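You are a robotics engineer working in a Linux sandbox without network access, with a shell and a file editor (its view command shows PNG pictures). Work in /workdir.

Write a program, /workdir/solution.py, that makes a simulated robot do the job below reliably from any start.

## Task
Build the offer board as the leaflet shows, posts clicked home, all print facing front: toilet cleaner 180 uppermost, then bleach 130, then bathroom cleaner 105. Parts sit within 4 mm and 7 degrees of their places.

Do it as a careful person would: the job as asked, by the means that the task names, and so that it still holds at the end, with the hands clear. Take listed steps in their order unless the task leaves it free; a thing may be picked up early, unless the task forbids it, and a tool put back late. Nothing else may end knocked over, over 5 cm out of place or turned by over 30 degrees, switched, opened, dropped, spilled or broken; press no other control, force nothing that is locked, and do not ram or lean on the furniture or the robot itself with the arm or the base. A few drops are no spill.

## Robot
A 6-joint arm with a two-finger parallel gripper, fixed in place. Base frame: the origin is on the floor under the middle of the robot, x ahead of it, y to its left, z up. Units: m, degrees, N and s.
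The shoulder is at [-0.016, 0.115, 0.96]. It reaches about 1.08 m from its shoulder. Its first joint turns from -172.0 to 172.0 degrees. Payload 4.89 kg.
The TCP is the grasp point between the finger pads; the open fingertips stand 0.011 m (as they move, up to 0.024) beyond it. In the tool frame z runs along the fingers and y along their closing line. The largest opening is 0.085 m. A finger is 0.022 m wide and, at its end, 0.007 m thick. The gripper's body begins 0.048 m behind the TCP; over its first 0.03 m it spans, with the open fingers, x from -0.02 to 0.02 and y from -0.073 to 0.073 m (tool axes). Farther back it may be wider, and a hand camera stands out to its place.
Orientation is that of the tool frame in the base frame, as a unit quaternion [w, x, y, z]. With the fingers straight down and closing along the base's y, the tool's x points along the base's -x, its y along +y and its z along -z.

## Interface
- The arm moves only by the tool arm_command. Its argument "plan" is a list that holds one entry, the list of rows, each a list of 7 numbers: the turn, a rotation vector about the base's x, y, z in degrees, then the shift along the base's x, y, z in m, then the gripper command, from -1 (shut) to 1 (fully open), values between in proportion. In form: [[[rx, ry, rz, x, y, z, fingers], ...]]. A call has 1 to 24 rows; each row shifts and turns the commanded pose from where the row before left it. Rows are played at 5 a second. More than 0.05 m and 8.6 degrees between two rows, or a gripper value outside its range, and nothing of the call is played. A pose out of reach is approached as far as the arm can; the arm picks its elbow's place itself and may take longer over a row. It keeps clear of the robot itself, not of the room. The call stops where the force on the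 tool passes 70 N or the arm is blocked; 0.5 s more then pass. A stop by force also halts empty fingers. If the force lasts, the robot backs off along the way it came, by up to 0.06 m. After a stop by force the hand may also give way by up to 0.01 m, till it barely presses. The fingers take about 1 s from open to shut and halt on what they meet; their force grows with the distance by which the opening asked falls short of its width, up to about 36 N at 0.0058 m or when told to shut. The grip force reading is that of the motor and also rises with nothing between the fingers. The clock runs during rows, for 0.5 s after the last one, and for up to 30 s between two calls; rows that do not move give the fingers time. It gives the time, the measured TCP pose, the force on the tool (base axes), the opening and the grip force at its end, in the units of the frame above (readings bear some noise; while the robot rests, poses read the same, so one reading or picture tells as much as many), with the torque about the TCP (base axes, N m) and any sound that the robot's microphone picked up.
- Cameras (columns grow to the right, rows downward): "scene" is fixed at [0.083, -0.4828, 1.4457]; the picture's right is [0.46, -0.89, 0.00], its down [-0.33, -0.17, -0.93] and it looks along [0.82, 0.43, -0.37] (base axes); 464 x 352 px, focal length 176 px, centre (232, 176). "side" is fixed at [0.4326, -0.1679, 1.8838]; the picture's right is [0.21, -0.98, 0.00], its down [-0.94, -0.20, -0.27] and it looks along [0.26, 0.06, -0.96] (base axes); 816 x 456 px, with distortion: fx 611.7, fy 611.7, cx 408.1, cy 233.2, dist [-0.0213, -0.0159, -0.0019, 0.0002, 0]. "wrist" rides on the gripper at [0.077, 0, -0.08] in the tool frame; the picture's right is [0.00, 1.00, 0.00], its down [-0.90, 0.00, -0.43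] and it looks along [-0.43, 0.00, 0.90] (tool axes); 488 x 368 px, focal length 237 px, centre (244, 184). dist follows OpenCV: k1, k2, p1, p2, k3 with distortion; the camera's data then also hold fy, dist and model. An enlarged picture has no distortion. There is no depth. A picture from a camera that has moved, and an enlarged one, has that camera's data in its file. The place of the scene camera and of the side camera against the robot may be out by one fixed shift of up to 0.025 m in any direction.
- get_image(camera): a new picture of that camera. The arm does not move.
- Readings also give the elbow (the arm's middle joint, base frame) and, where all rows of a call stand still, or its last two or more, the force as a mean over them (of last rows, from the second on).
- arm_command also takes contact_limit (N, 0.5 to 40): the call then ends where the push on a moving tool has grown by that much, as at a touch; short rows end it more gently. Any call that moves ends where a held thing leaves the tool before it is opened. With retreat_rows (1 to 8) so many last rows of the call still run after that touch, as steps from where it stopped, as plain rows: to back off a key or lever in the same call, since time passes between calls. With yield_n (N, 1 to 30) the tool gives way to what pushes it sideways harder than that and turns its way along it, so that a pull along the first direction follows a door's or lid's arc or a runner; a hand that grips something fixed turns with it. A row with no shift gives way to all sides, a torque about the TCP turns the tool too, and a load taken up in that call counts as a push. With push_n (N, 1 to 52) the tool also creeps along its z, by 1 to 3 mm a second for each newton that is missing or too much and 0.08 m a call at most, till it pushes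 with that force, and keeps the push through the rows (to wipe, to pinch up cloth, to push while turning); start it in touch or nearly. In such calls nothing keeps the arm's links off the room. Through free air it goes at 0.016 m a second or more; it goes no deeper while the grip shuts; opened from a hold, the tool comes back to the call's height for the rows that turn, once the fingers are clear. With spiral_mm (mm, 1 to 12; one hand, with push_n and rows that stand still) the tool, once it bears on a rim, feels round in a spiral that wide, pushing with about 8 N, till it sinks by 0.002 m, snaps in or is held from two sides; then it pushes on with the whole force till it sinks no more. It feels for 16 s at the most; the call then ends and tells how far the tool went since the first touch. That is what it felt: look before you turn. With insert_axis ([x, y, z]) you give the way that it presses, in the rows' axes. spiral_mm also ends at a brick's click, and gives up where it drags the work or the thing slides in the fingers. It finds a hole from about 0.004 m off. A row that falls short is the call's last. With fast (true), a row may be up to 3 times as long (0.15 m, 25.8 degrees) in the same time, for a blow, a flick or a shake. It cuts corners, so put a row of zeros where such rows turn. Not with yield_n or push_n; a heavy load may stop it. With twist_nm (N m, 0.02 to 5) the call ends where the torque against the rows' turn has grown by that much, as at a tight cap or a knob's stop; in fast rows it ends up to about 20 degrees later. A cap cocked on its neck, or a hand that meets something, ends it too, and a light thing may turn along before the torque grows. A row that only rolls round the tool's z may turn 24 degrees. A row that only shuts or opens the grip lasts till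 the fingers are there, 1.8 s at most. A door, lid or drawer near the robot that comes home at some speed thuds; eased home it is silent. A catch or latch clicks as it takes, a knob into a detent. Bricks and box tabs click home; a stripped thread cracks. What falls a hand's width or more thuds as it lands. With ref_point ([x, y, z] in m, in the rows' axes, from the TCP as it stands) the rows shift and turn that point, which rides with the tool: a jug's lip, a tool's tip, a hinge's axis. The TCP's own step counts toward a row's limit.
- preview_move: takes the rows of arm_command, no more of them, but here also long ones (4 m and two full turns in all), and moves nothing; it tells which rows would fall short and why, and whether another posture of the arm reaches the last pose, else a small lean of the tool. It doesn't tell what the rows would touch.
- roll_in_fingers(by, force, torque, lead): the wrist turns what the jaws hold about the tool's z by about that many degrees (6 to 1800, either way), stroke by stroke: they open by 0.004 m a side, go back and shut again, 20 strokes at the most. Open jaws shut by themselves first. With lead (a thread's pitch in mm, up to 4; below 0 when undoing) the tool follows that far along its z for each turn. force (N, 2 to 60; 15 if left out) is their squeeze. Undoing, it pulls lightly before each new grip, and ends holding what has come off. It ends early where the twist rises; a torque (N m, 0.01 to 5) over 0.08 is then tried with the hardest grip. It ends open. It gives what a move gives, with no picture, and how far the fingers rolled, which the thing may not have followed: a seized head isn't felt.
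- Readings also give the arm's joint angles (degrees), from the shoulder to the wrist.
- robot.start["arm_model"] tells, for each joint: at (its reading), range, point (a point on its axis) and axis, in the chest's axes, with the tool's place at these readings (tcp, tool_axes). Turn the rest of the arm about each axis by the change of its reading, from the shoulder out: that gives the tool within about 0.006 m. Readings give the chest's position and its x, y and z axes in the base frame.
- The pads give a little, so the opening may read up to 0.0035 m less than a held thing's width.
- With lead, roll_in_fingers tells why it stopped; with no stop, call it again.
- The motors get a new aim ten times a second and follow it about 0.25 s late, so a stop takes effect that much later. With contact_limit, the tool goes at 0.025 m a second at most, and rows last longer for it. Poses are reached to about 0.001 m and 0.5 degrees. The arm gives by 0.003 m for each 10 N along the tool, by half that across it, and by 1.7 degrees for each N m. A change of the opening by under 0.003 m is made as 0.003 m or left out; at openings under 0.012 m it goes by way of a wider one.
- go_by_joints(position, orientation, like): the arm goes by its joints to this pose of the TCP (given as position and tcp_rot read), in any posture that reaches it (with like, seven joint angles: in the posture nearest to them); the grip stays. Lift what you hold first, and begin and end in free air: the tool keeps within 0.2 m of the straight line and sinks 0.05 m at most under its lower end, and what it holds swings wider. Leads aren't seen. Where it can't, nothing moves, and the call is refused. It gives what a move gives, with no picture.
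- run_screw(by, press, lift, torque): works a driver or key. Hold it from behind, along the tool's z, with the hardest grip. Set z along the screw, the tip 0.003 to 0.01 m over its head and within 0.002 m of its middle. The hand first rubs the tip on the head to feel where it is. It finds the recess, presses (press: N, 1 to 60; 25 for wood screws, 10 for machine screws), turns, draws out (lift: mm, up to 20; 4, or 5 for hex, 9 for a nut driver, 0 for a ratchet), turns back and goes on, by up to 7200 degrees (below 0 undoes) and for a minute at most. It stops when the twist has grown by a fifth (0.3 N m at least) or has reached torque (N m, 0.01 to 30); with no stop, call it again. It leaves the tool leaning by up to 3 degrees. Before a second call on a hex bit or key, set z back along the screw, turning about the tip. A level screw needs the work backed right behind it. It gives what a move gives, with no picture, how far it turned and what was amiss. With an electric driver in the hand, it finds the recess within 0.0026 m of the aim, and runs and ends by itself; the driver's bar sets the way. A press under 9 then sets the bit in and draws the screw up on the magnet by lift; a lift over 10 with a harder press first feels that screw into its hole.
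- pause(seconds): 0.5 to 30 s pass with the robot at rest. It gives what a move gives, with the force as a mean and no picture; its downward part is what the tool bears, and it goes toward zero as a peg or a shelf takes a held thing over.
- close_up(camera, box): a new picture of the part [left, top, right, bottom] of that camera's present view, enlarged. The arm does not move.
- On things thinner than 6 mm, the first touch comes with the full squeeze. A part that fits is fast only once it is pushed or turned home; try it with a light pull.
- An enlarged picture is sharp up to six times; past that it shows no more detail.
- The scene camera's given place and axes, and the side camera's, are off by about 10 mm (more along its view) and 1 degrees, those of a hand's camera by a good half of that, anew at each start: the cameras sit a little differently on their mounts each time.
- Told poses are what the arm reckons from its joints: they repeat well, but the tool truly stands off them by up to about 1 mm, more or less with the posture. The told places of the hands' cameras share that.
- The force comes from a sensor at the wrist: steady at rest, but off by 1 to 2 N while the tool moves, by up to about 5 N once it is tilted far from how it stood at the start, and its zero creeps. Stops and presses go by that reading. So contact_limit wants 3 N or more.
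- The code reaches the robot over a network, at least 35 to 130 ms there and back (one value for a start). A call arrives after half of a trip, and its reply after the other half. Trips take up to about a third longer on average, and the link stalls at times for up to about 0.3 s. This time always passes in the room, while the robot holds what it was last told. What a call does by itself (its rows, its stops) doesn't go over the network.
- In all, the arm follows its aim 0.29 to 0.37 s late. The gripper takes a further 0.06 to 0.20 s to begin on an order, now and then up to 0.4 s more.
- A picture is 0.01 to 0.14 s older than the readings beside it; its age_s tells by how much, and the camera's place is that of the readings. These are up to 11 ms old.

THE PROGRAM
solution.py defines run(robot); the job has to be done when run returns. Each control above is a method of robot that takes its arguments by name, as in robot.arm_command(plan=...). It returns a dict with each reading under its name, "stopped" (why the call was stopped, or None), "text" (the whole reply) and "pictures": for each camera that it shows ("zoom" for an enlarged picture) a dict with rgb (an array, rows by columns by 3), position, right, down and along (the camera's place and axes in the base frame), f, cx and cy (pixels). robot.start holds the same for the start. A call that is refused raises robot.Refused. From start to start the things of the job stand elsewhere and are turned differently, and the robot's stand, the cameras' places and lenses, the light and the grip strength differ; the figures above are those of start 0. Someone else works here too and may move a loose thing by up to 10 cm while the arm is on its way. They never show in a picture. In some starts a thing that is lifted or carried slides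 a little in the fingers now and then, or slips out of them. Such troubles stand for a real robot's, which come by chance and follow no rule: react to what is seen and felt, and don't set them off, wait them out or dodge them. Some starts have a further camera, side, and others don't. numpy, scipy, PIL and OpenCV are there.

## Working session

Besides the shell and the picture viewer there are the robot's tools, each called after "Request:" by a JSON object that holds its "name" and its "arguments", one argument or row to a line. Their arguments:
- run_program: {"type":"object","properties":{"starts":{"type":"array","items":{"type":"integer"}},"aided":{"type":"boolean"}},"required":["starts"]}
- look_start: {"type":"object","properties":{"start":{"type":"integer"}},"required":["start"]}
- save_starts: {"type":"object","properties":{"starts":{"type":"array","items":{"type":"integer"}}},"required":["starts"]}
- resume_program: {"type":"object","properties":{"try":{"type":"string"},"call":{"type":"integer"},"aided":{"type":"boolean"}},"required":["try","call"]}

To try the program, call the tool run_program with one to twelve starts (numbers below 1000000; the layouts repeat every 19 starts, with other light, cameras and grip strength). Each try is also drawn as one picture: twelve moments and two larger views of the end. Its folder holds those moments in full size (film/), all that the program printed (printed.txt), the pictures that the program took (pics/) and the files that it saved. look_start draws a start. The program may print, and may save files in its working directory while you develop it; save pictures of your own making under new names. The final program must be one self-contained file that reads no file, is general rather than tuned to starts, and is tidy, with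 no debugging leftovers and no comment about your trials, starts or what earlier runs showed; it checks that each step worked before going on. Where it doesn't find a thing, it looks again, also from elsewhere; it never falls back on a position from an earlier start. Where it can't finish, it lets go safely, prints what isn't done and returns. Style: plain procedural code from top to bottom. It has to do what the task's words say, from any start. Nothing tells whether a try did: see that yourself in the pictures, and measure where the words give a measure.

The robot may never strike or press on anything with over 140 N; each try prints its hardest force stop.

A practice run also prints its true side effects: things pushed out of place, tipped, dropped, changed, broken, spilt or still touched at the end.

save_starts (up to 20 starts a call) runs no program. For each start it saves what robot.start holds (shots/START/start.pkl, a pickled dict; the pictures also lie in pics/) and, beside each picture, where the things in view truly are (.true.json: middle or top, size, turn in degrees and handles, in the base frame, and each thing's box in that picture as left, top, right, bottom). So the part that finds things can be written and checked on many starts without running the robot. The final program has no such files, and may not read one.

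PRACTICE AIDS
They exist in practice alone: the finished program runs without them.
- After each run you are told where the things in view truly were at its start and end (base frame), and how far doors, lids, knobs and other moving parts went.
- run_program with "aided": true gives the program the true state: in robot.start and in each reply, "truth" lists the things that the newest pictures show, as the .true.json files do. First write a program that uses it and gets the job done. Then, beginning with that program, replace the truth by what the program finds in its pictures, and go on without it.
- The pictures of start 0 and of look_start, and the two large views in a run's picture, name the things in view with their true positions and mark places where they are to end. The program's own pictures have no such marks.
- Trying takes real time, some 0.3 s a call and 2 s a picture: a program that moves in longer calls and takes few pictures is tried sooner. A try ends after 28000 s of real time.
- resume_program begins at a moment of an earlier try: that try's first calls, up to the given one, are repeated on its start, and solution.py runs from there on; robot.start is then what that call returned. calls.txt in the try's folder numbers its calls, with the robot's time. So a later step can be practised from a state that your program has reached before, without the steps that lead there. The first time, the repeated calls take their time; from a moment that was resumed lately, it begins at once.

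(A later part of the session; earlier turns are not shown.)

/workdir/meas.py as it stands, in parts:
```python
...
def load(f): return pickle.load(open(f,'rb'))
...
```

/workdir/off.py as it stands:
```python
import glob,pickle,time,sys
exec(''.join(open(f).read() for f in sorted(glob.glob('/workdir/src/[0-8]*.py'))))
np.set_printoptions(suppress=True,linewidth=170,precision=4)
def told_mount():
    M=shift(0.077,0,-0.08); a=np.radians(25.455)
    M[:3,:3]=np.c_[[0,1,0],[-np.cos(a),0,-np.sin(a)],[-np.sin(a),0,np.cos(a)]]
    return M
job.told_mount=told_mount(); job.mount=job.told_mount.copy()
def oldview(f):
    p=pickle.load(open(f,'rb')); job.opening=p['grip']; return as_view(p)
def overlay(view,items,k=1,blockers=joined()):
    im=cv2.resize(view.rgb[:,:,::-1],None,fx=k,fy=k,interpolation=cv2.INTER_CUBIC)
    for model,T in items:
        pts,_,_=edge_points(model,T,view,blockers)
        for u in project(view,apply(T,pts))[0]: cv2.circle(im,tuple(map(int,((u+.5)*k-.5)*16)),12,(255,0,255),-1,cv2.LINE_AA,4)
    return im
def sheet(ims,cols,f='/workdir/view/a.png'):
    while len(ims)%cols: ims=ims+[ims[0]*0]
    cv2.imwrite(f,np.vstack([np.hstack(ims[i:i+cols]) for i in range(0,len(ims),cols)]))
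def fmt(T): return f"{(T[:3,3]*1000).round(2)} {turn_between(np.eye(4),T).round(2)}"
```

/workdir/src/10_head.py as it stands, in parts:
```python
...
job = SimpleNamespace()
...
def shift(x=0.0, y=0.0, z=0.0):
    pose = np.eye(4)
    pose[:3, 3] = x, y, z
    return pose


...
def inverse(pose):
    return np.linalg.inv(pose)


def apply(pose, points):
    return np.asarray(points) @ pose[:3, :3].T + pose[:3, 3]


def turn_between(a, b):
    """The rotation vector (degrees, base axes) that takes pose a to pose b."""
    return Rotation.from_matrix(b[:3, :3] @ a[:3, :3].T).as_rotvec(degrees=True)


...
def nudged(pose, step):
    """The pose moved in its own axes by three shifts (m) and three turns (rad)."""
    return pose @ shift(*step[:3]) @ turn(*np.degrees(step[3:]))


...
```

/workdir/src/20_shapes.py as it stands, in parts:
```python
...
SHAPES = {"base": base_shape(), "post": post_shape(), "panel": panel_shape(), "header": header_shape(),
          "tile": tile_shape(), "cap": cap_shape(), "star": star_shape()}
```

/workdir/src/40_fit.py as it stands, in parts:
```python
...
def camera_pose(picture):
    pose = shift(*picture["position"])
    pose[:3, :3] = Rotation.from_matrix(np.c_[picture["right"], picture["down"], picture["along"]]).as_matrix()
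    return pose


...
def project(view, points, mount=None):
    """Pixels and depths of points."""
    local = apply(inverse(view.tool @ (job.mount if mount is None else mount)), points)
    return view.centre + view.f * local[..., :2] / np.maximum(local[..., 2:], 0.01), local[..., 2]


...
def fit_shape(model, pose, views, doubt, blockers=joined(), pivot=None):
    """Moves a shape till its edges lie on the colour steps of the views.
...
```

View /workdir/view/a.png

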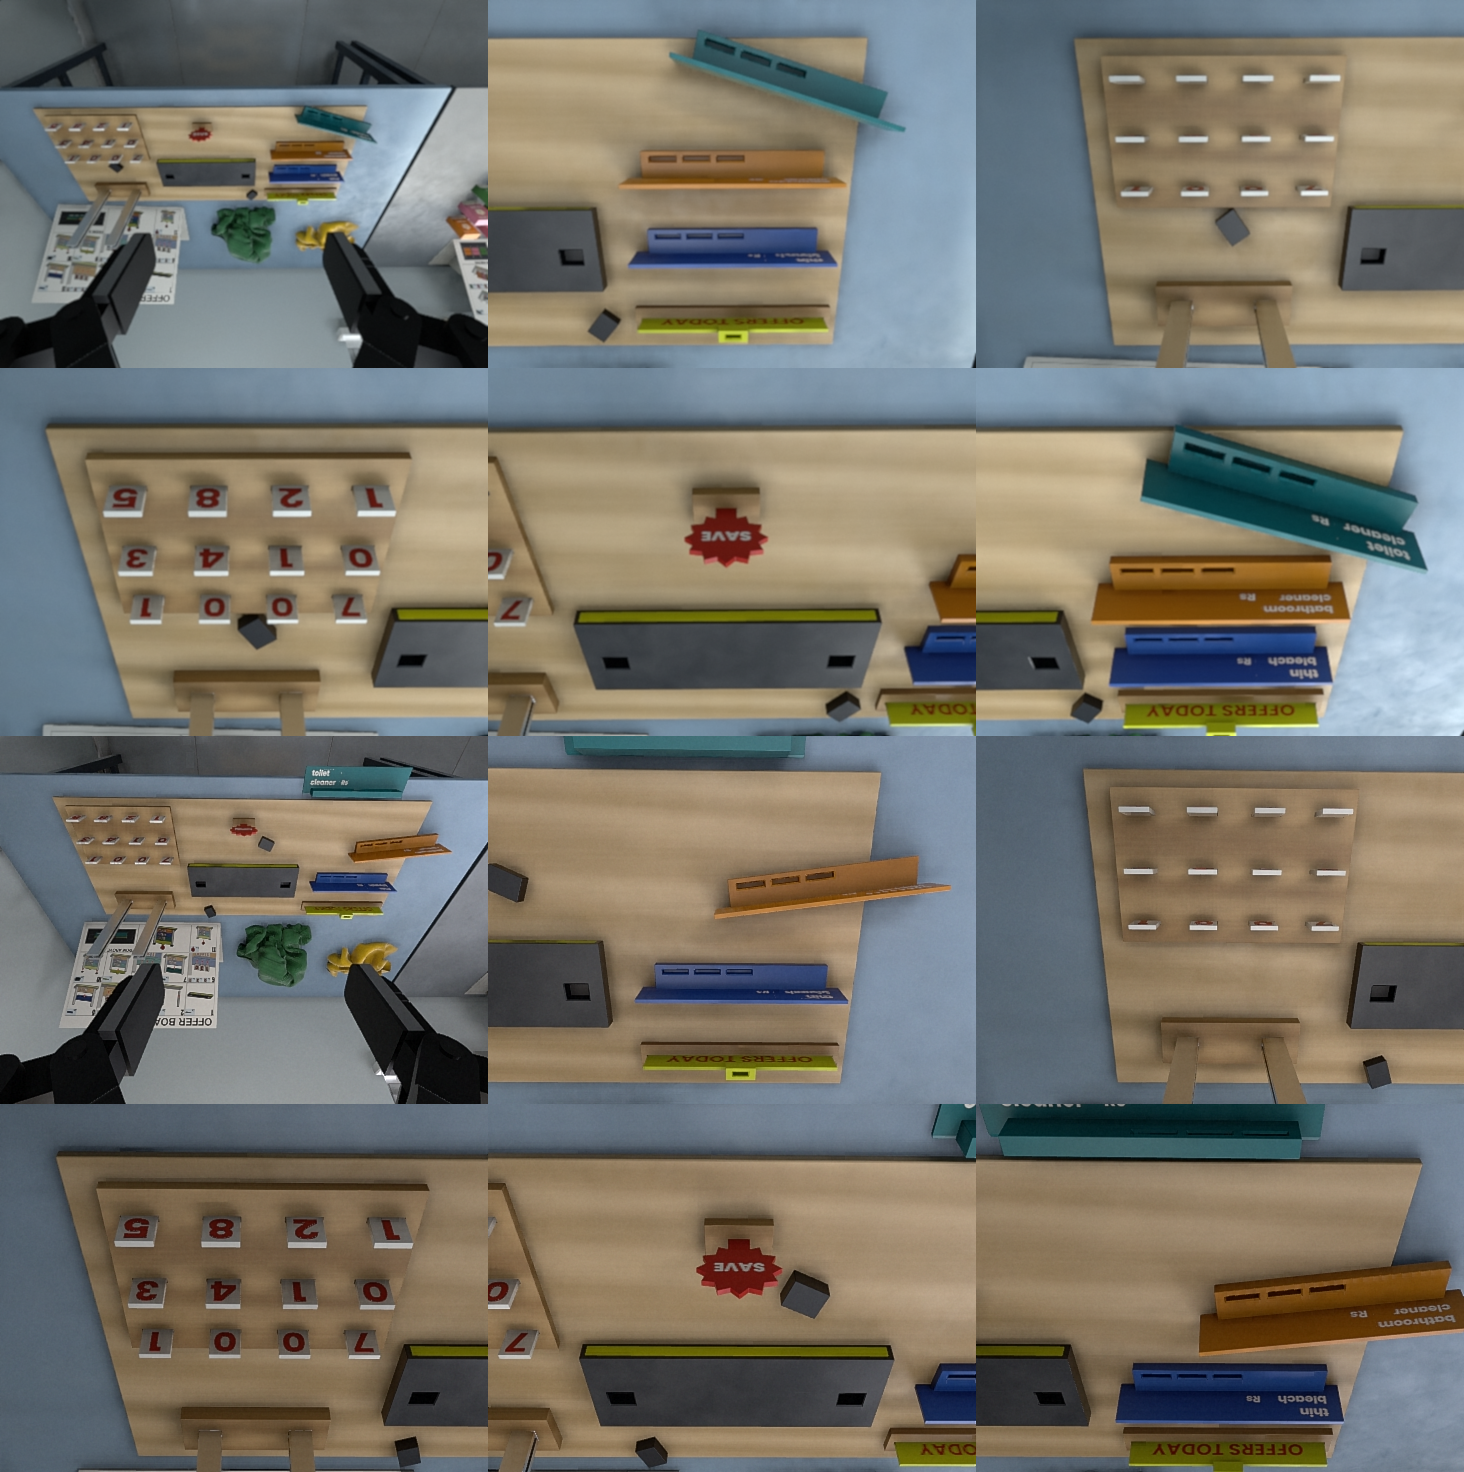

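```bash
cd /workdir; head -c 1500 runs/008_start19/calls.txt; ls runs/008_start19/pics; cat runs/008_start19/pics/00[1-4]*.json | head -c 1500; cat runs/008_start19/printed.txt; python3 - <<'E'
import pickle,glob
for f in sorted(glob.glob('runs/00[4-7]_start0/*.pkl'))[:60]:
    p=pickle.load(open(f,'rb')); print(f,[k for k in p if k!='rgb'] if f.endswith('0.pkl') else '')
E
```

```text
1 3.4 s arm_command
2 3.5 s close_up
3 3.6 s get_image
4 7.3 s arm_command
5 7.4 s close_up
6 12.2 s arm_command
7 12.3 s close_up
8 16.9 s arm_command
9 17.0 s close_up
10 21.5 s arm_command
11 21.6 s close_up
12 26.2 s arm_command
13 26.3 s close_up
14 29.6 s arm_command
15 29.7 s close_up
16 33.1 s arm_command
17 33.2 s close_up
18 36.0 s arm_command
19 36.0 s close_up
20 39.4 s arm_command
21 39.5 s close_up
22 42.9 s arm_command
23 43.0 s close_up
000_scene.json
000_scene.png
000_side.json
000_side.png
000_wrist.json
000_wrist.png
002_zoom.json
002_zoom.png
003_side.json
003_side.png
006_zoom.json
006_zoom.png
008_zoom.json
008_zoom.png
011_zoom.json
011_zoom.png
013_zoom.json
013_zoom.png
016_zoom.json
016_zoom.png
018_zoom.json
018_zoom.png
021_zoom.json
021_zoom.png
023_zoom.json
023_zoom.png
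026_zoom.json
026_zoom.png
028_zoom.json
028_zoom.png
{"position": [0.3253, -0.0005, 1.3061], "right": [0.0012, 1.0, 0.0016], "down": [0.7588, -0.002, 0.6513], "along": [0.6513, 0.0004, -0.7588], "f": 237.4, "cx": 244.0, "cy": 184.0, "age_s": 0.122}{"position": [0.3877, -0.2246, 1.8539], "right": [0.2513, -0.9679, 0.0], "down": [-0.906, -0.2352, -0.352], "along": [0.3407, 0.0885, -0.936], "f": 611.7, "cx": 408.1, "cy": 233.2, "fy": 611.7, "dist": [-0.0213, -0.0159, -0.0019, 0.0002, 0], "model": "radial", "age_s": 0.097}[ 76.64  -0.7  -79.05] [-19.94 -19.98  88.28] 237.4 (368, 488, 3) False ['scene', 'wrist', 'side']
runs/004_start0/b0_L.pkl 
runs/004_start0/b0_R.pkl 
runs/004_start0/b0_full.pkl 
runs/004_start0/b1_L.pkl 
runs/004_start0/b1_R.pkl 
runs/004_start0/b1_full.pkl 
runs/004_start0/b2_L.pkl 
runs/004_start0/b2_R.pkl 
runs/004_start0/b2_full.pkl 
runs/004_start0/b3_L.pkl 
runs/004_start0/b3_R.pkl 
runs/004_start0/b3_full.pkl 
runs/004_start0/b4_L.pkl 
runs/004_start0/b4_R.pkl 
runs/004_start0/b4_full.pkl 
runs/004_start0/b5_L.pkl 
runs/004_start0/b5_R.pkl 
runs/004_start0/b5_full.pkl 
runs/004_start0/b6_L.pkl 
runs/004_start0/b6_R.pkl 
runs/004_start0/b6_full.pkl 
runs/004_start0/b7_L.pkl 
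runs/004_start0/b7_R.pkl 
runs/004_start0/b7_full.pkl 
runs/004_start0/b8_L.pkl 
runs/004_start0/b8_R.pkl 
runs/004_start0/b8_full.pkl 
runs/005_start0/c0_full.pkl 
runs/005_start0/c0_z0.pkl ['position', 'right', 'down', 'along', 'f', 'cx', 'cy', 'age_s', 'tcp', 'quat', 'grip', 'cmdR', 'cmdp']
runs/005_start0/h0_full.pkl 
runs/005_start0/h0_z0.pkl ['position', 'right', 'down', 'along', 'f', 'cx', 'cy', 'age_s', 'tcp', 'quat', 'grip', 'cmdR', 'cmdp']
runs/005_start0/h0_z1.pkl 
runs/005_start0/h0_z2.pkl 
runs/005_start0/h1_full.pkl 
runs/005_start0/h1_z0.pkl ['position', 'right', 'down', 'along', 'f', 'cx', 'cy', 'age_s', 'tcp', 'quat', 'grip', 'cmdR', 'cmdp']
runs/005_start0/h1_z1.pkl 
runs/005_start0/h1_z2.pkl 
runs/005_start0/o0_full.pkl 
runs/005_start0/o0_z0.pkl ['position', 'right', 'down', 'along', 'f', 'cx', 'cy', 'age_s', 'tcp', 'quat', 'grip', 'cmdR', 'cmdp']
runs/005_start0/o0_z1.pkl 
runs/005_start0/o0_z2.pkl 
runs/005_start0/o1_full.pkl 
runs/005_start0/o1_z0.pkl ['position', 'right', 'down', 'along', 'f', 'cx', 'cy', 'age_s', 'tcp', 'quat', 'grip', 'cmdR', 'cmdp']
runs/005_start0/o1_z1.pkl 
runs/005_start0/o1_z2.pkl 
runs/005_start0/o2_full.pkl 
runs/005_start0/o2_z0.pkl ['position', 'right', 'down', 'along', 'f', 'cx', 'cy', 'age_s', 'tcp', 'quat', 'grip', 'cmdR', 'cmdp']
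runs/005_start0/o2_z1.pkl 
runs/005_start0/p0_full.pkl 
runs/005_start0/p0_z0.pkl ['position', 'right', 'down', 'along', 'f', 'cx', 'cy', 'age_s', 'tcp', 'quat', 'grip', 'cmdR', 'cmdp']
runs/005_start0/p0_z1.pkl 
runs/005_start0/p1_full.pkl 
runs/005_start0/p1_z0.pkl ['position', 'right', 'down', 'along', 'f', 'cx', 'cy', 'age_s', 'tcp', 'quat', 'grip', 'cmdR', 'cmdp']
runs/005_start0/p1_z1.pkl 
runs/005_start0/p1_z2.pkl 
runs/005_start0/p2_full.pkl 
runs/005_start0/p2_z0.pkl ['position', 'right', 'down', 'along', 'f', 'cx', 'cy', 'age_s', 'tcp', 'quat', 'grip', 'cmdR', 'cmdp']
runs/005_start0/p2_z1.pkl 
runs/005_start0/p2_z2.pkl 
runs/005_start0/s0_full.pkl 
```

```bash
cd /workdir; cat > /tmp/s.py <<'E'
exec(open('/workdir/off.py').read())
seen=set()
for f in sorted(glob.glob('runs/00[4-7]_start0/*.pkl')):
    p=pickle.load(open(f,'rb'))
    key=tuple(p['tcp'])
    if key in seen: continue
    seen.add(key)
    w,x,y,z=p['quat']; T=shift(*p['tcp']); T[:3,:3]=Rotation.from_quat([x,y,z,w]).as_matrix()
    M=inverse(T)@camera_pose(p)
    d=np.array(p['position'])-(T@job.told_mount)[:3,3]
    C=shift(*p['cmdp']); C[:3,:3]=p['cmdR']
    print(f[5:8],f.split('/')[-1][:8].ljust(8),np.round(p['tcp'],3),'tool-frame',(M[:3,3]*1000).round(1),'world d',(d*1000).round(1),'rot',turn_between(T@job.told_mount,camera_pose(p)).round(2),'cmd-tcp',((C[:3,3]-T[:3,3])*1000).round(1),p['grip'])
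E
python3 /tmp/s.py
```

```text
004 b0_L.pkl [ 0.677 -0.1    1.002] tool-frame [ 77.8  -0.1 -78.6] world d [-0.8 -0.1 -1.4] rot [-0.04  0.01  0.05] cmd-tcp [-0.1 -0.2 -0.6] 0.0852
004 b1_L.pkl [ 0.771 -0.1    0.913] tool-frame [ 77.4  -0.1 -78.5] world d [-0.9 -0.1 -1.2] rot [ 0.06 -0.01  0.1 ] cmd-tcp [-0.2  0.3 -0.5] 0.0852
004 b2_L.pkl [ 0.672 -0.099  0.892] tool-frame [ 78.1   0.  -79.2] world d [-0.7  0.  -1.2] rot [ 0.02 -0.01  0.04] cmd-tcp [-0.3 -0.8  0. ] 0.0852
004 b3_L.pkl [ 0.75  -0.027  1.   ] tool-frame [ 77.2  -0.7 -79. ] world d [-0.7  0.2 -1. ] rot [-0.14  0.02  0.02] cmd-tcp [0.  0.2 0.7] 0.0852
004 b4_L.pkl [ 0.75  -0.117  0.962] tool-frame [ 76.7  -0.8 -78.9] world d [-0.8  0.1 -1.2] rot [-0.02  0.06  0.1 ] cmd-tcp [ 0.2  0.2 -0.1] 0.0852
004 b5_L.pkl [ 0.713 -0.063  0.956] tool-frame [ 77.8  -0.6 -78.8] world d [-1.   0.1 -1.2] rot [-0.1  -0.02 -0.04] cmd-tcp [ 0.5 -0.  -0.1] 0.0852
004 b6_L.pkl [ 0.712 -0.137  0.956] tool-frame [ 77.3   0.7 -79. ] world d [-0.7  0.2 -1. ] rot [ 0.04 -0.02  0.01] cmd-tcp [ 0.8  0.  -0.2] 0.0852
004 b7_L.pkl [ 0.749 -0.173  1.001] tool-frame [ 76.9   1.  -79. ] world d [-1.   0.1 -1. ] rot [-0.05  0.08  0.02] cmd-tcp [ 0.8 -0.4 -0.1] 0.0852
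004 b8_L.pkl [ 0.749 -0.088  1.012] tool-frame [ 76.6   0.8 -78.7] world d [-0.8 -0.1 -1.3] rot [ 0.03 -0.03  0.11] cmd-tcp [ 0.7 -0.7 -0. ] 0.0852
005 c0_full. [0.706 0.017 0.845] tool-frame [ 78.3   0.5 -79. ] world d [-1.   0.  -1.4] rot [-0.   -0.01  0.04] cmd-tcp [117.7  11.6   9.9] 0.0852
005 h0_full. [0.828 0.148 0.872] tool-frame [ 77.4   0.2 -78.5] world d [-0.9  0.1 -1.3] rot [-0.   -0.03  0.1 ] cmd-tcp [48.6 35.4  0.4] 0.0852
005 h1_full. [0.746 0.147 0.887] tool-frame [ 78.    0.5 -79.2] world d [-0.7  0.1 -1.2] rot [-0.02  0.04  0.09] cmd-tcp [48.  35.6 -0.1] 0.0852
005 o0_full. [0.601 0.182 0.895] tool-frame [ 78.2   0.3 -79.1] world d [-0.9  0.3 -1.3] rot [ 0.03 -0.06  0.05] cmd-tcp [-0.7  0.7 -1.1] 0.0852
005 o1_full. [0.706 0.183 0.87 ] tool-frame [ 77.1   0.1 -78.7] world d [-0.6  0.1 -1.1] rot [0.01 0.06 0.12] cmd-tcp [-0.1  0.  -0.6] 0.0852
005 o2_full. [0.672 0.032 0.9  ] tool-frame [ 77.3   0.6 -78.8] world d [-0.6  0.  -1.3] rot [ 0.02  0.04 -0.02] cmd-tcp [-0.5  0.3 -0.3] 0.0852
005 p0_full. [ 0.746 -0.381  1.054] tool-frame [ 77.2   0.2 -78.5] world d [-0.8  0.1 -1.4] rot [ 0.06  0.06 -0.03] cmd-tcp [118.2  10.8  11.1] 0.0852
005 p1_full. [ 0.674 -0.381  1.073] tool-frame [ 77.9   0.3 -79. ] world d [-0.6 -0.  -1.3] rot [-0.11 -0.03  0.14] cmd-tcp [118.3  10.8  11.1] 0.0852
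005 p2_full. [ 0.712 -0.332  1.09 ] tool-frame [ 77.4  -0.6 -78.8] world d [-0.8 -0.2 -1.2] rot [ 0.02 -0.04  0.13] cmd-tcp [117.7  11.2  10.3] 0.0852
005 s0_full. [ 0.481 -0.137  0.875] tool-frame [ 78.3   0.5 -79.8] world d [-0.9 -0.  -1.1] rot [-0.03  0.01  0.06] cmd-tcp [48.9 34.9  0.4] 0.0852
005 s1_full. [ 0.564 -0.099  0.902] tool-frame [ 77.7  -0.6 -78.4] world d [-0.8 -0.  -1.6] rot [-0.1  -0.    0.08] cmd-tcp [48.4 34.9  0. ] 0.0852
005 s2_full. [ 0.598 -0.136  0.882] tool-frame [ 77.5  -0.  -78.6] world d [-0.8 -0.2 -1.2] rot [0.04 0.01 0.11] cmd-tcp [47.9 34.5  0.7] 0.0852
005 t0_full. [ 0.511 -0.41   0.908] tool-frame [ 77.9   0.2 -79.5] world d [-0.6 -0.1 -0.9] rot [0.04 0.02 0.1 ] cmd-tcp [48.3 35.5  0.5] 0.0852
005 t1_full. [ 0.548 -0.314  0.876] tool-frame [ 77.4  -0.6 -79. ] world d [-0.8  0.  -1. ] rot [-0.03 -0.01  0.11] cmd-tcp [48.9 35.7  0. ] 0.0852
005 t2_full. [ 0.583 -0.323  0.85 ] tool-frame [ 77.3   0.3 -78.9] world d [-0.7  0.2 -1. ] rot [-0.01  0.04  0.05] cmd-tcp [48.2 36.   0.4] 0.0852
006 c0_full. [0.825 0.028 0.854] tool-frame [ 77.8   0.1 -79. ] world d [-0.6  0.1 -1.1] rot [0.04 0.05 0.08] cmd-tcp [-1.2  0.7  0.9] 0.0852
006 g-0.5.pk [0.889 0.029 0.998] tool-frame [ 77.5  -0.1 -78.9] world d [-0.5 -0.1 -1.1] rot [0.03 0.02 0.13] cmd-tcp [49.6  0.4 -0.3] 0.0212
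006 h0_full. [0.842 0.183 0.878] tool-frame [ 77.9   0.1 -78.7] world d [-1.   0.1 -1.2] rot [-0.02 -0.05  0.13] cmd-tcp [-0.1  0.4  0.1] 0.0852
006 h1_full. [0.841 0.156 0.874] tool-frame [ 76.5  -0.9 -78.8] world d [-0.9 -0.1 -1.2] rot [-0.03 -0.04  0.09] cmd-tcp [0.7 0.9 0.1] 0.0852
006 p1_full. [ 0.792 -0.371  1.084] tool-frame [ 77.8   0.3 -78.7] world d [-0.6  0.3 -1.4] rot [-0.02 -0.01  0.03] cmd-tcp [-0.   0.6  0.2] 0.0852
006 p2_full. [ 0.81  -0.354  1.067] tool-frame [ 77.7  -0.3 -78.9] world d [-0.5  0.1 -1.2] rot [-0.02  0.04  0.11] cmd-tcp [-0.2  0.7  0.3] 0.0852
006 s0_full. [ 0.53  -0.102  0.875] tool-frame [ 78.1  -0.1 -79.6] world d [-0.7 -0.1 -1. ] rot [-0.03  0.02  0.12] cmd-tcp [-0.5  0.1  0.4] 0.0852
006 s1_full. [ 0.612 -0.064  0.902] tool-frame [ 77.1  -0.9 -78.8] world d [-1.  -0.1 -1.2] rot [-0.03 -0.    0.12] cmd-tcp [-0.2  0.   0.1] 0.0852
006 s2_full. [ 0.647 -0.102  0.882] tool-frame [ 77.1   0.1 -78.4] world d [-0.8  0.1 -1.4] rot [-0.07 -0.07  0.01] cmd-tcp [-0.5 -0.2  0.6] 0.0852
006 t0_full. [ 0.56  -0.374  0.908] tool-frame [ 77.8   0.3 -78.8] world d [-0.4  0.3 -1.4] rot [-0.07 -0.1   0.11] cmd-tcp [-0.1  0.3  0.4] 0.0852
006 t1_full. [ 0.597 -0.278  0.875] tool-frame [ 77.1  -0.7 -78.8] world d [-0.7  0.1 -1.2] rot [-0.13  0.03  0.02] cmd-tcp [ 0.3 -0.3  0.3] 0.0852
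006 t2_full. [ 0.632 -0.288  0.85 ] tool-frame [ 77.1   0.4 -78.8] world d [-0.6  0.4 -1. ] rot [-0.05  0.05  0.04] cmd-tcp [-0.4  0.8  0.4] 0.0852
007 a-0.7.pk [ 0.699 -0.121  1.2  ] tool-frame [-592.9  -46.9 -433. ] world d [-169.4  -47.5  738. ] rot [146.53  15.55 -91.51] cmd-tcp [0.9 0.6 0.3] 0.0127
007 b.pkl    [ 0.699 -0.121  1.2  ] tool-frame [ -50.7  590.6 -435.6] world d [-188.9 -124.1  663.7] rot [ 73.17  34.23 -38.71] cmd-tcp [1.  0.6 0.3] 0.0
007 c.pkl    [ 0.699 -0.121  1.2  ] tool-frame [ 488.9  336.7 -434.4] world d [-206.5  -85.8  598.8] rot [22.04 35.71 -4.37] cmd-tcp [1.  0.7 0.2] 0.0
007 f-0.6.pk [ 0.599 -0.1    0.98 ] tool-frame [ 77.3   0.3 -78.5] world d [-0.8  0.3 -1.2] rot [-0.12 -0.04  0.03] cmd-tcp [0.7 0.5 0.1] 0.0164
```

```bash
cd /workdir; cat > src/45_calibrate.py <<'E'
def calibrate(base, views):
    """Finds the base's pose and the camera's true seat on the hand from views on all sides."""
    told, start, state = job.mount, base, np.zeros(12)
    sigma = np.array([0.05] * 3 + [0.1] * 3 + [0.006] * 3 + [0.012] * 3)
    for doubt in ((8, 8, 8, 1, 1, 2), (2, 2, 2, 0.3, 0.3, 0.5), (0.7, 0.7, 0.7, 0.2, 0.2, 0.2)):
        fits = [fit_shape(SHAPES["base"], base, [view], doubt) for view in views]
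        matches = [match for fit in fits for match in fit.matches]

        def misses(state):
            pose, mount = nudged(start, state[:6]), nudged(told, state[6:])
            return np.concatenate([state / sigma] + [
                ((project(view, apply(pose, points), mount)[0] - pixels) * normals).sum(1)
                for view, points, pixels, normals in matches])

        solved = least_squares(misses, state, loss="soft_l1", x_scale=sigma)
        state = solved.x
        base, job.mount = nudged(start, state[:6]), nudged(told, state[6:])
    return base, min(fit.support for fit in fits), float(np.median(np.abs(solved.fun)))


E
cat > /tmp/s.py <<'E'
exec(open('/workdir/off.py').read())
print(np.load('cal0.npy'))
for use in ('cam','tcp'):
    job.mount=job.told_mount.copy()
    vs=[]
    for f in sorted(glob.glob('runs/004_start0/b*_[LR].pkl')):
        p=pickle.load(open(f,'rb')); v=oldview(f)
        if use=='tcp':
            w,x,y,z=p['quat']; T=shift(*p['tcp']); T[:3,:3]=Rotation.from_quat([x,y,z,w]).as_matrix(); v.tool=T
        vs.append(v)
    B,s,r=calibrate(shift(0.762,-0.102,0.769),vs); print(use,fmt(B),fmt(inverse(job.told_mount)@job.mount),s,r)
for s in (19,23,27,28,30,31,34,35):
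    d=pickle.load(open(f'runs/008_start{s}/data.pkl','rb'))
    vs=[d['V'][f'cal{i}'] for i in range(4)]
    for v in vs: v.image=np.sqrt(v.rgb.astype(np.float32)*255); v.tool=v.tool@d['told']@inverse(job.told_mount)
    job.mount=job.told_mount.copy(); t=time.time()
    B,su,r=calibrate(d['B']@shift(0.004,-0.003,0.003),vs); print(s,fmt(inverse(d['B'])@B),fmt(inverse(job.told_mount)@job.mount),round(su,2),round(r,2),round(time.time()-t,1))
E
python3 /tmp/s.py
```

```text
[ 0.756  -0.1024  0.7696  0.0045  0.09    0.2804  0.0044  0.0063  0.0011 -0.0055 -0.0066 -0.0028]
cam [ 761.14 -102.26  769.66] [-0.09  0.39  0.25] [4.68 6.49 1.4 ] [-0.27 -0.44 -0.19] 0.6483389529339768 0.3408337023835152
tcp [ 762.13 -102.13  770.7 ] [-0.21  0.43  0.2 ] [4.7  6.7  1.58] [-0.26 -0.44 -0.22] 0.6448460524303938 0.3855637114786755
19 [ 0.46 -0.92  1.75] [-0.08  0.02  0.54] [ 0.87 -1.77 -5.09] [-0.68  0.42 -0.11] 0.68 0.18 0.7
23 [-0.04 -0.73  1.53] [-0.12  0.17  0.13] [-0.53 -7.45 -6.63] [-0.03 -0.37  0.13] 0.81 0.14 0.7
27 [-0.24  0.48  1.08] [-0.28 -0.24  0.73] [ 7.19 -2.68  6.46] [-0.41  0.46 -0.3 ] 0.68 0.22 0.6
28 [ 0.51 -0.84  1.55] [ 0.   -0.23 -0.09] [ 3.75 -1.14  4.99] [ 0.31  0.46 -0.05] 0.78 0.16 0.7
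30 [0.89 0.35 0.95] [ 0.14  0.04 -0.27] [-6.61  3.1   4.97] [0.09 0.49 0.04] 0.77 0.19 0.7
31 [0.8  0.27 1.84] [-0.01  0.14 -0.1 ] [-6.32  3.63 14.4 ] [-0.21 -0.17  0.04] 0.79 0.12 0.7
34 [-0.37  1.75  1.34] [ 0.14 -0.17 -0.09] [-0.13 -3.21  3.53] [-0.49 -0.85  0.13] 0.81 0.17 0.6
35 [-0.47 -0.81  1.51] [-0.37 -0.21  0.76] [-4.68 -3.14 -3.32] [-0.14  0.06 -0.73] 0.7 0.24 0.6
```

```bash
cd /workdir; cat > /tmp/s.py <<'E'
exec(open('/workdir/off.py').read())
for s in (19,23,27,28,30,31,34,35):
    d=pickle.load(open(f'runs/008_start{s}/data.pkl','rb'))
    for v in d['V'].values(): v.image=np.sqrt(v.rgb.astype(np.float32)*255); v.tool=v.tool@d['told']@inverse(job.told_mount)
    for names in ('cal0 cal1 cal2 cal3','cal0 cal1 cal2 cal3 s0 s2','cal0 cal1 cal2 cal3 s0 s2 s3 s5 s4 s1'):
        vs=[d['V'][k] for k in names.split()]
        job.mount=job.told_mount.copy(); t=time.time()
        B,su,r=calibrate(d['B']@shift(0.004,-0.003,0.003),vs); print(s,fmt(inverse(d['B'])@B),fmt(inverse(job.told_mount)@job.mount),round(su,2),round(r,2),round(time.time()-t,1))
E
python3 /tmp/s.py
```

```text
19 [ 0.46 -0.92  1.75] [-0.08  0.02  0.54] [ 0.87 -1.77 -5.09] [-0.68  0.42 -0.11] 0.68 0.18 0.7
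19 [ 0.49 -0.99  1.71] [0.02 0.19 0.01] [ 2.33 -0.91 -4.81] [-0.55  0.08  0.33] 0.66 0.24 1.0
19 [ 0.49 -0.99  1.46] [-0.02  0.25 -0.02] [ 2.7  -1.34 -4.62] [-0.59  0.03  0.31] 0.64 0.25 1.8
23 [-0.04 -0.73  1.53] [-0.12  0.17  0.13] [-0.53 -7.45 -6.63] [-0.03 -0.37  0.13] 0.81 0.14 0.6
23 [-0.06 -0.75  1.47] [-0.05  0.12 -0.  ] [-0.6  -8.27 -6.79] [-0.15 -0.38  0.28] 0.69 0.15 0.9
23 [-0.1  -0.77  1.72] [-0.03 -0.05 -0.  ] [-0.41 -8.62 -7.05] [-0.22 -0.41  0.27] 0.7 0.17 1.5
27 [-0.24  0.48  1.08] [-0.28 -0.24  0.73] [ 7.19 -2.68  6.46] [-0.41  0.46 -0.3 ] 0.68 0.22 0.6
27 [-0.14  0.41  1.07] [0.   0.14 0.07] [ 6.92 -0.28  7.  ] [-0.05  0.33  0.38] 0.68 0.27 0.9
27 [-0.12  0.38  0.97] [0.01 0.27 0.05] [ 7.53 -0.23  7.09] [-0.04  0.24  0.37] 0.67 0.26 1.4
28 [ 0.51 -0.84  1.55] [ 0.   -0.23 -0.09] [ 3.75 -1.14  4.99] [ 0.31  0.46 -0.05] 0.78 0.16 0.6
28 [ 0.55 -0.83  1.56] [-0.03  0.01  0.01] [3.7  0.14 5.33] [ 0.51  0.5  -0.15] 0.72 0.17 1.1
28 [ 0.54 -0.83  1.44] [-0.02 -0.03 -0.  ] [ 3.47 -0.27  5.39] [ 0.46  0.53 -0.13] 0.69 0.19 1.7
30 [0.89 0.35 0.95] [ 0.14  0.04 -0.27] [-6.61  3.1   4.97] [0.09 0.49 0.04] 0.77 0.19 0.6
30 [0.86 0.38 0.95] [-0.01 -0.07 -0.02] [-5.82  2.3   4.83] [-0.04  0.45 -0.26] 0.76 0.2 1.2
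30 [0.88 0.35 1.12] [ 0.05  0.07 -0.01] [-5.91  3.22  4.88] [ 0.09  0.46 -0.25] 0.73 0.2 1.7
31 [0.8  0.27 1.84] [-0.01  0.14 -0.1 ] [-6.32  3.63 14.4 ] [-0.21 -0.17  0.04] 0.79 0.12 0.6
31 [0.8  0.34 1.83] [-0.04  0.15  0.12] [-7.28  3.74 14.46] [-0.19  0.03 -0.11] 0.69 0.13 0.9
31 [0.81 0.31 1.69] [0.04 0.15 0.07] [-7.47  3.79 14.57] [-0.17  0.04 -0.03] 0.7 0.15 1.9
34 [-0.37  1.75  1.34] [ 0.14 -0.17 -0.09] [-0.13 -3.21  3.53] [-0.49 -0.85  0.13] 0.81 0.17 0.6
34 [-0.37  1.77  1.37] [ 0.04 -0.2   0.08] [ 0.34 -3.02  3.61] [-0.46 -0.87 -0.08] 0.81 0.19 0.8
34 [-0.33  1.78  1.52] [ 0.02 -0.01  0.1 ] [ 0.25 -1.76  3.69] [-0.28 -0.85 -0.1 ] 0.78 0.2 1.6
35 [-0.47 -0.81  1.51] [-0.37 -0.21  0.76] [-4.68 -3.14 -3.32] [-0.14  0.06 -0.73] 0.7 0.24 0.7
35 [-0.44 -0.9   1.51] [-0.1  -0.04 -0.02] [-4.48 -2.19 -3.14] [ 0.02 -0.15  0.05] 0.7 0.23 0.9
35 [-0.44 -0.94  1.34] [-0.07 -0.06 -0.06] [-3.77 -2.65 -3.17] [-0.04 -0.26  0.05] 0.7 0.25 1.3
```

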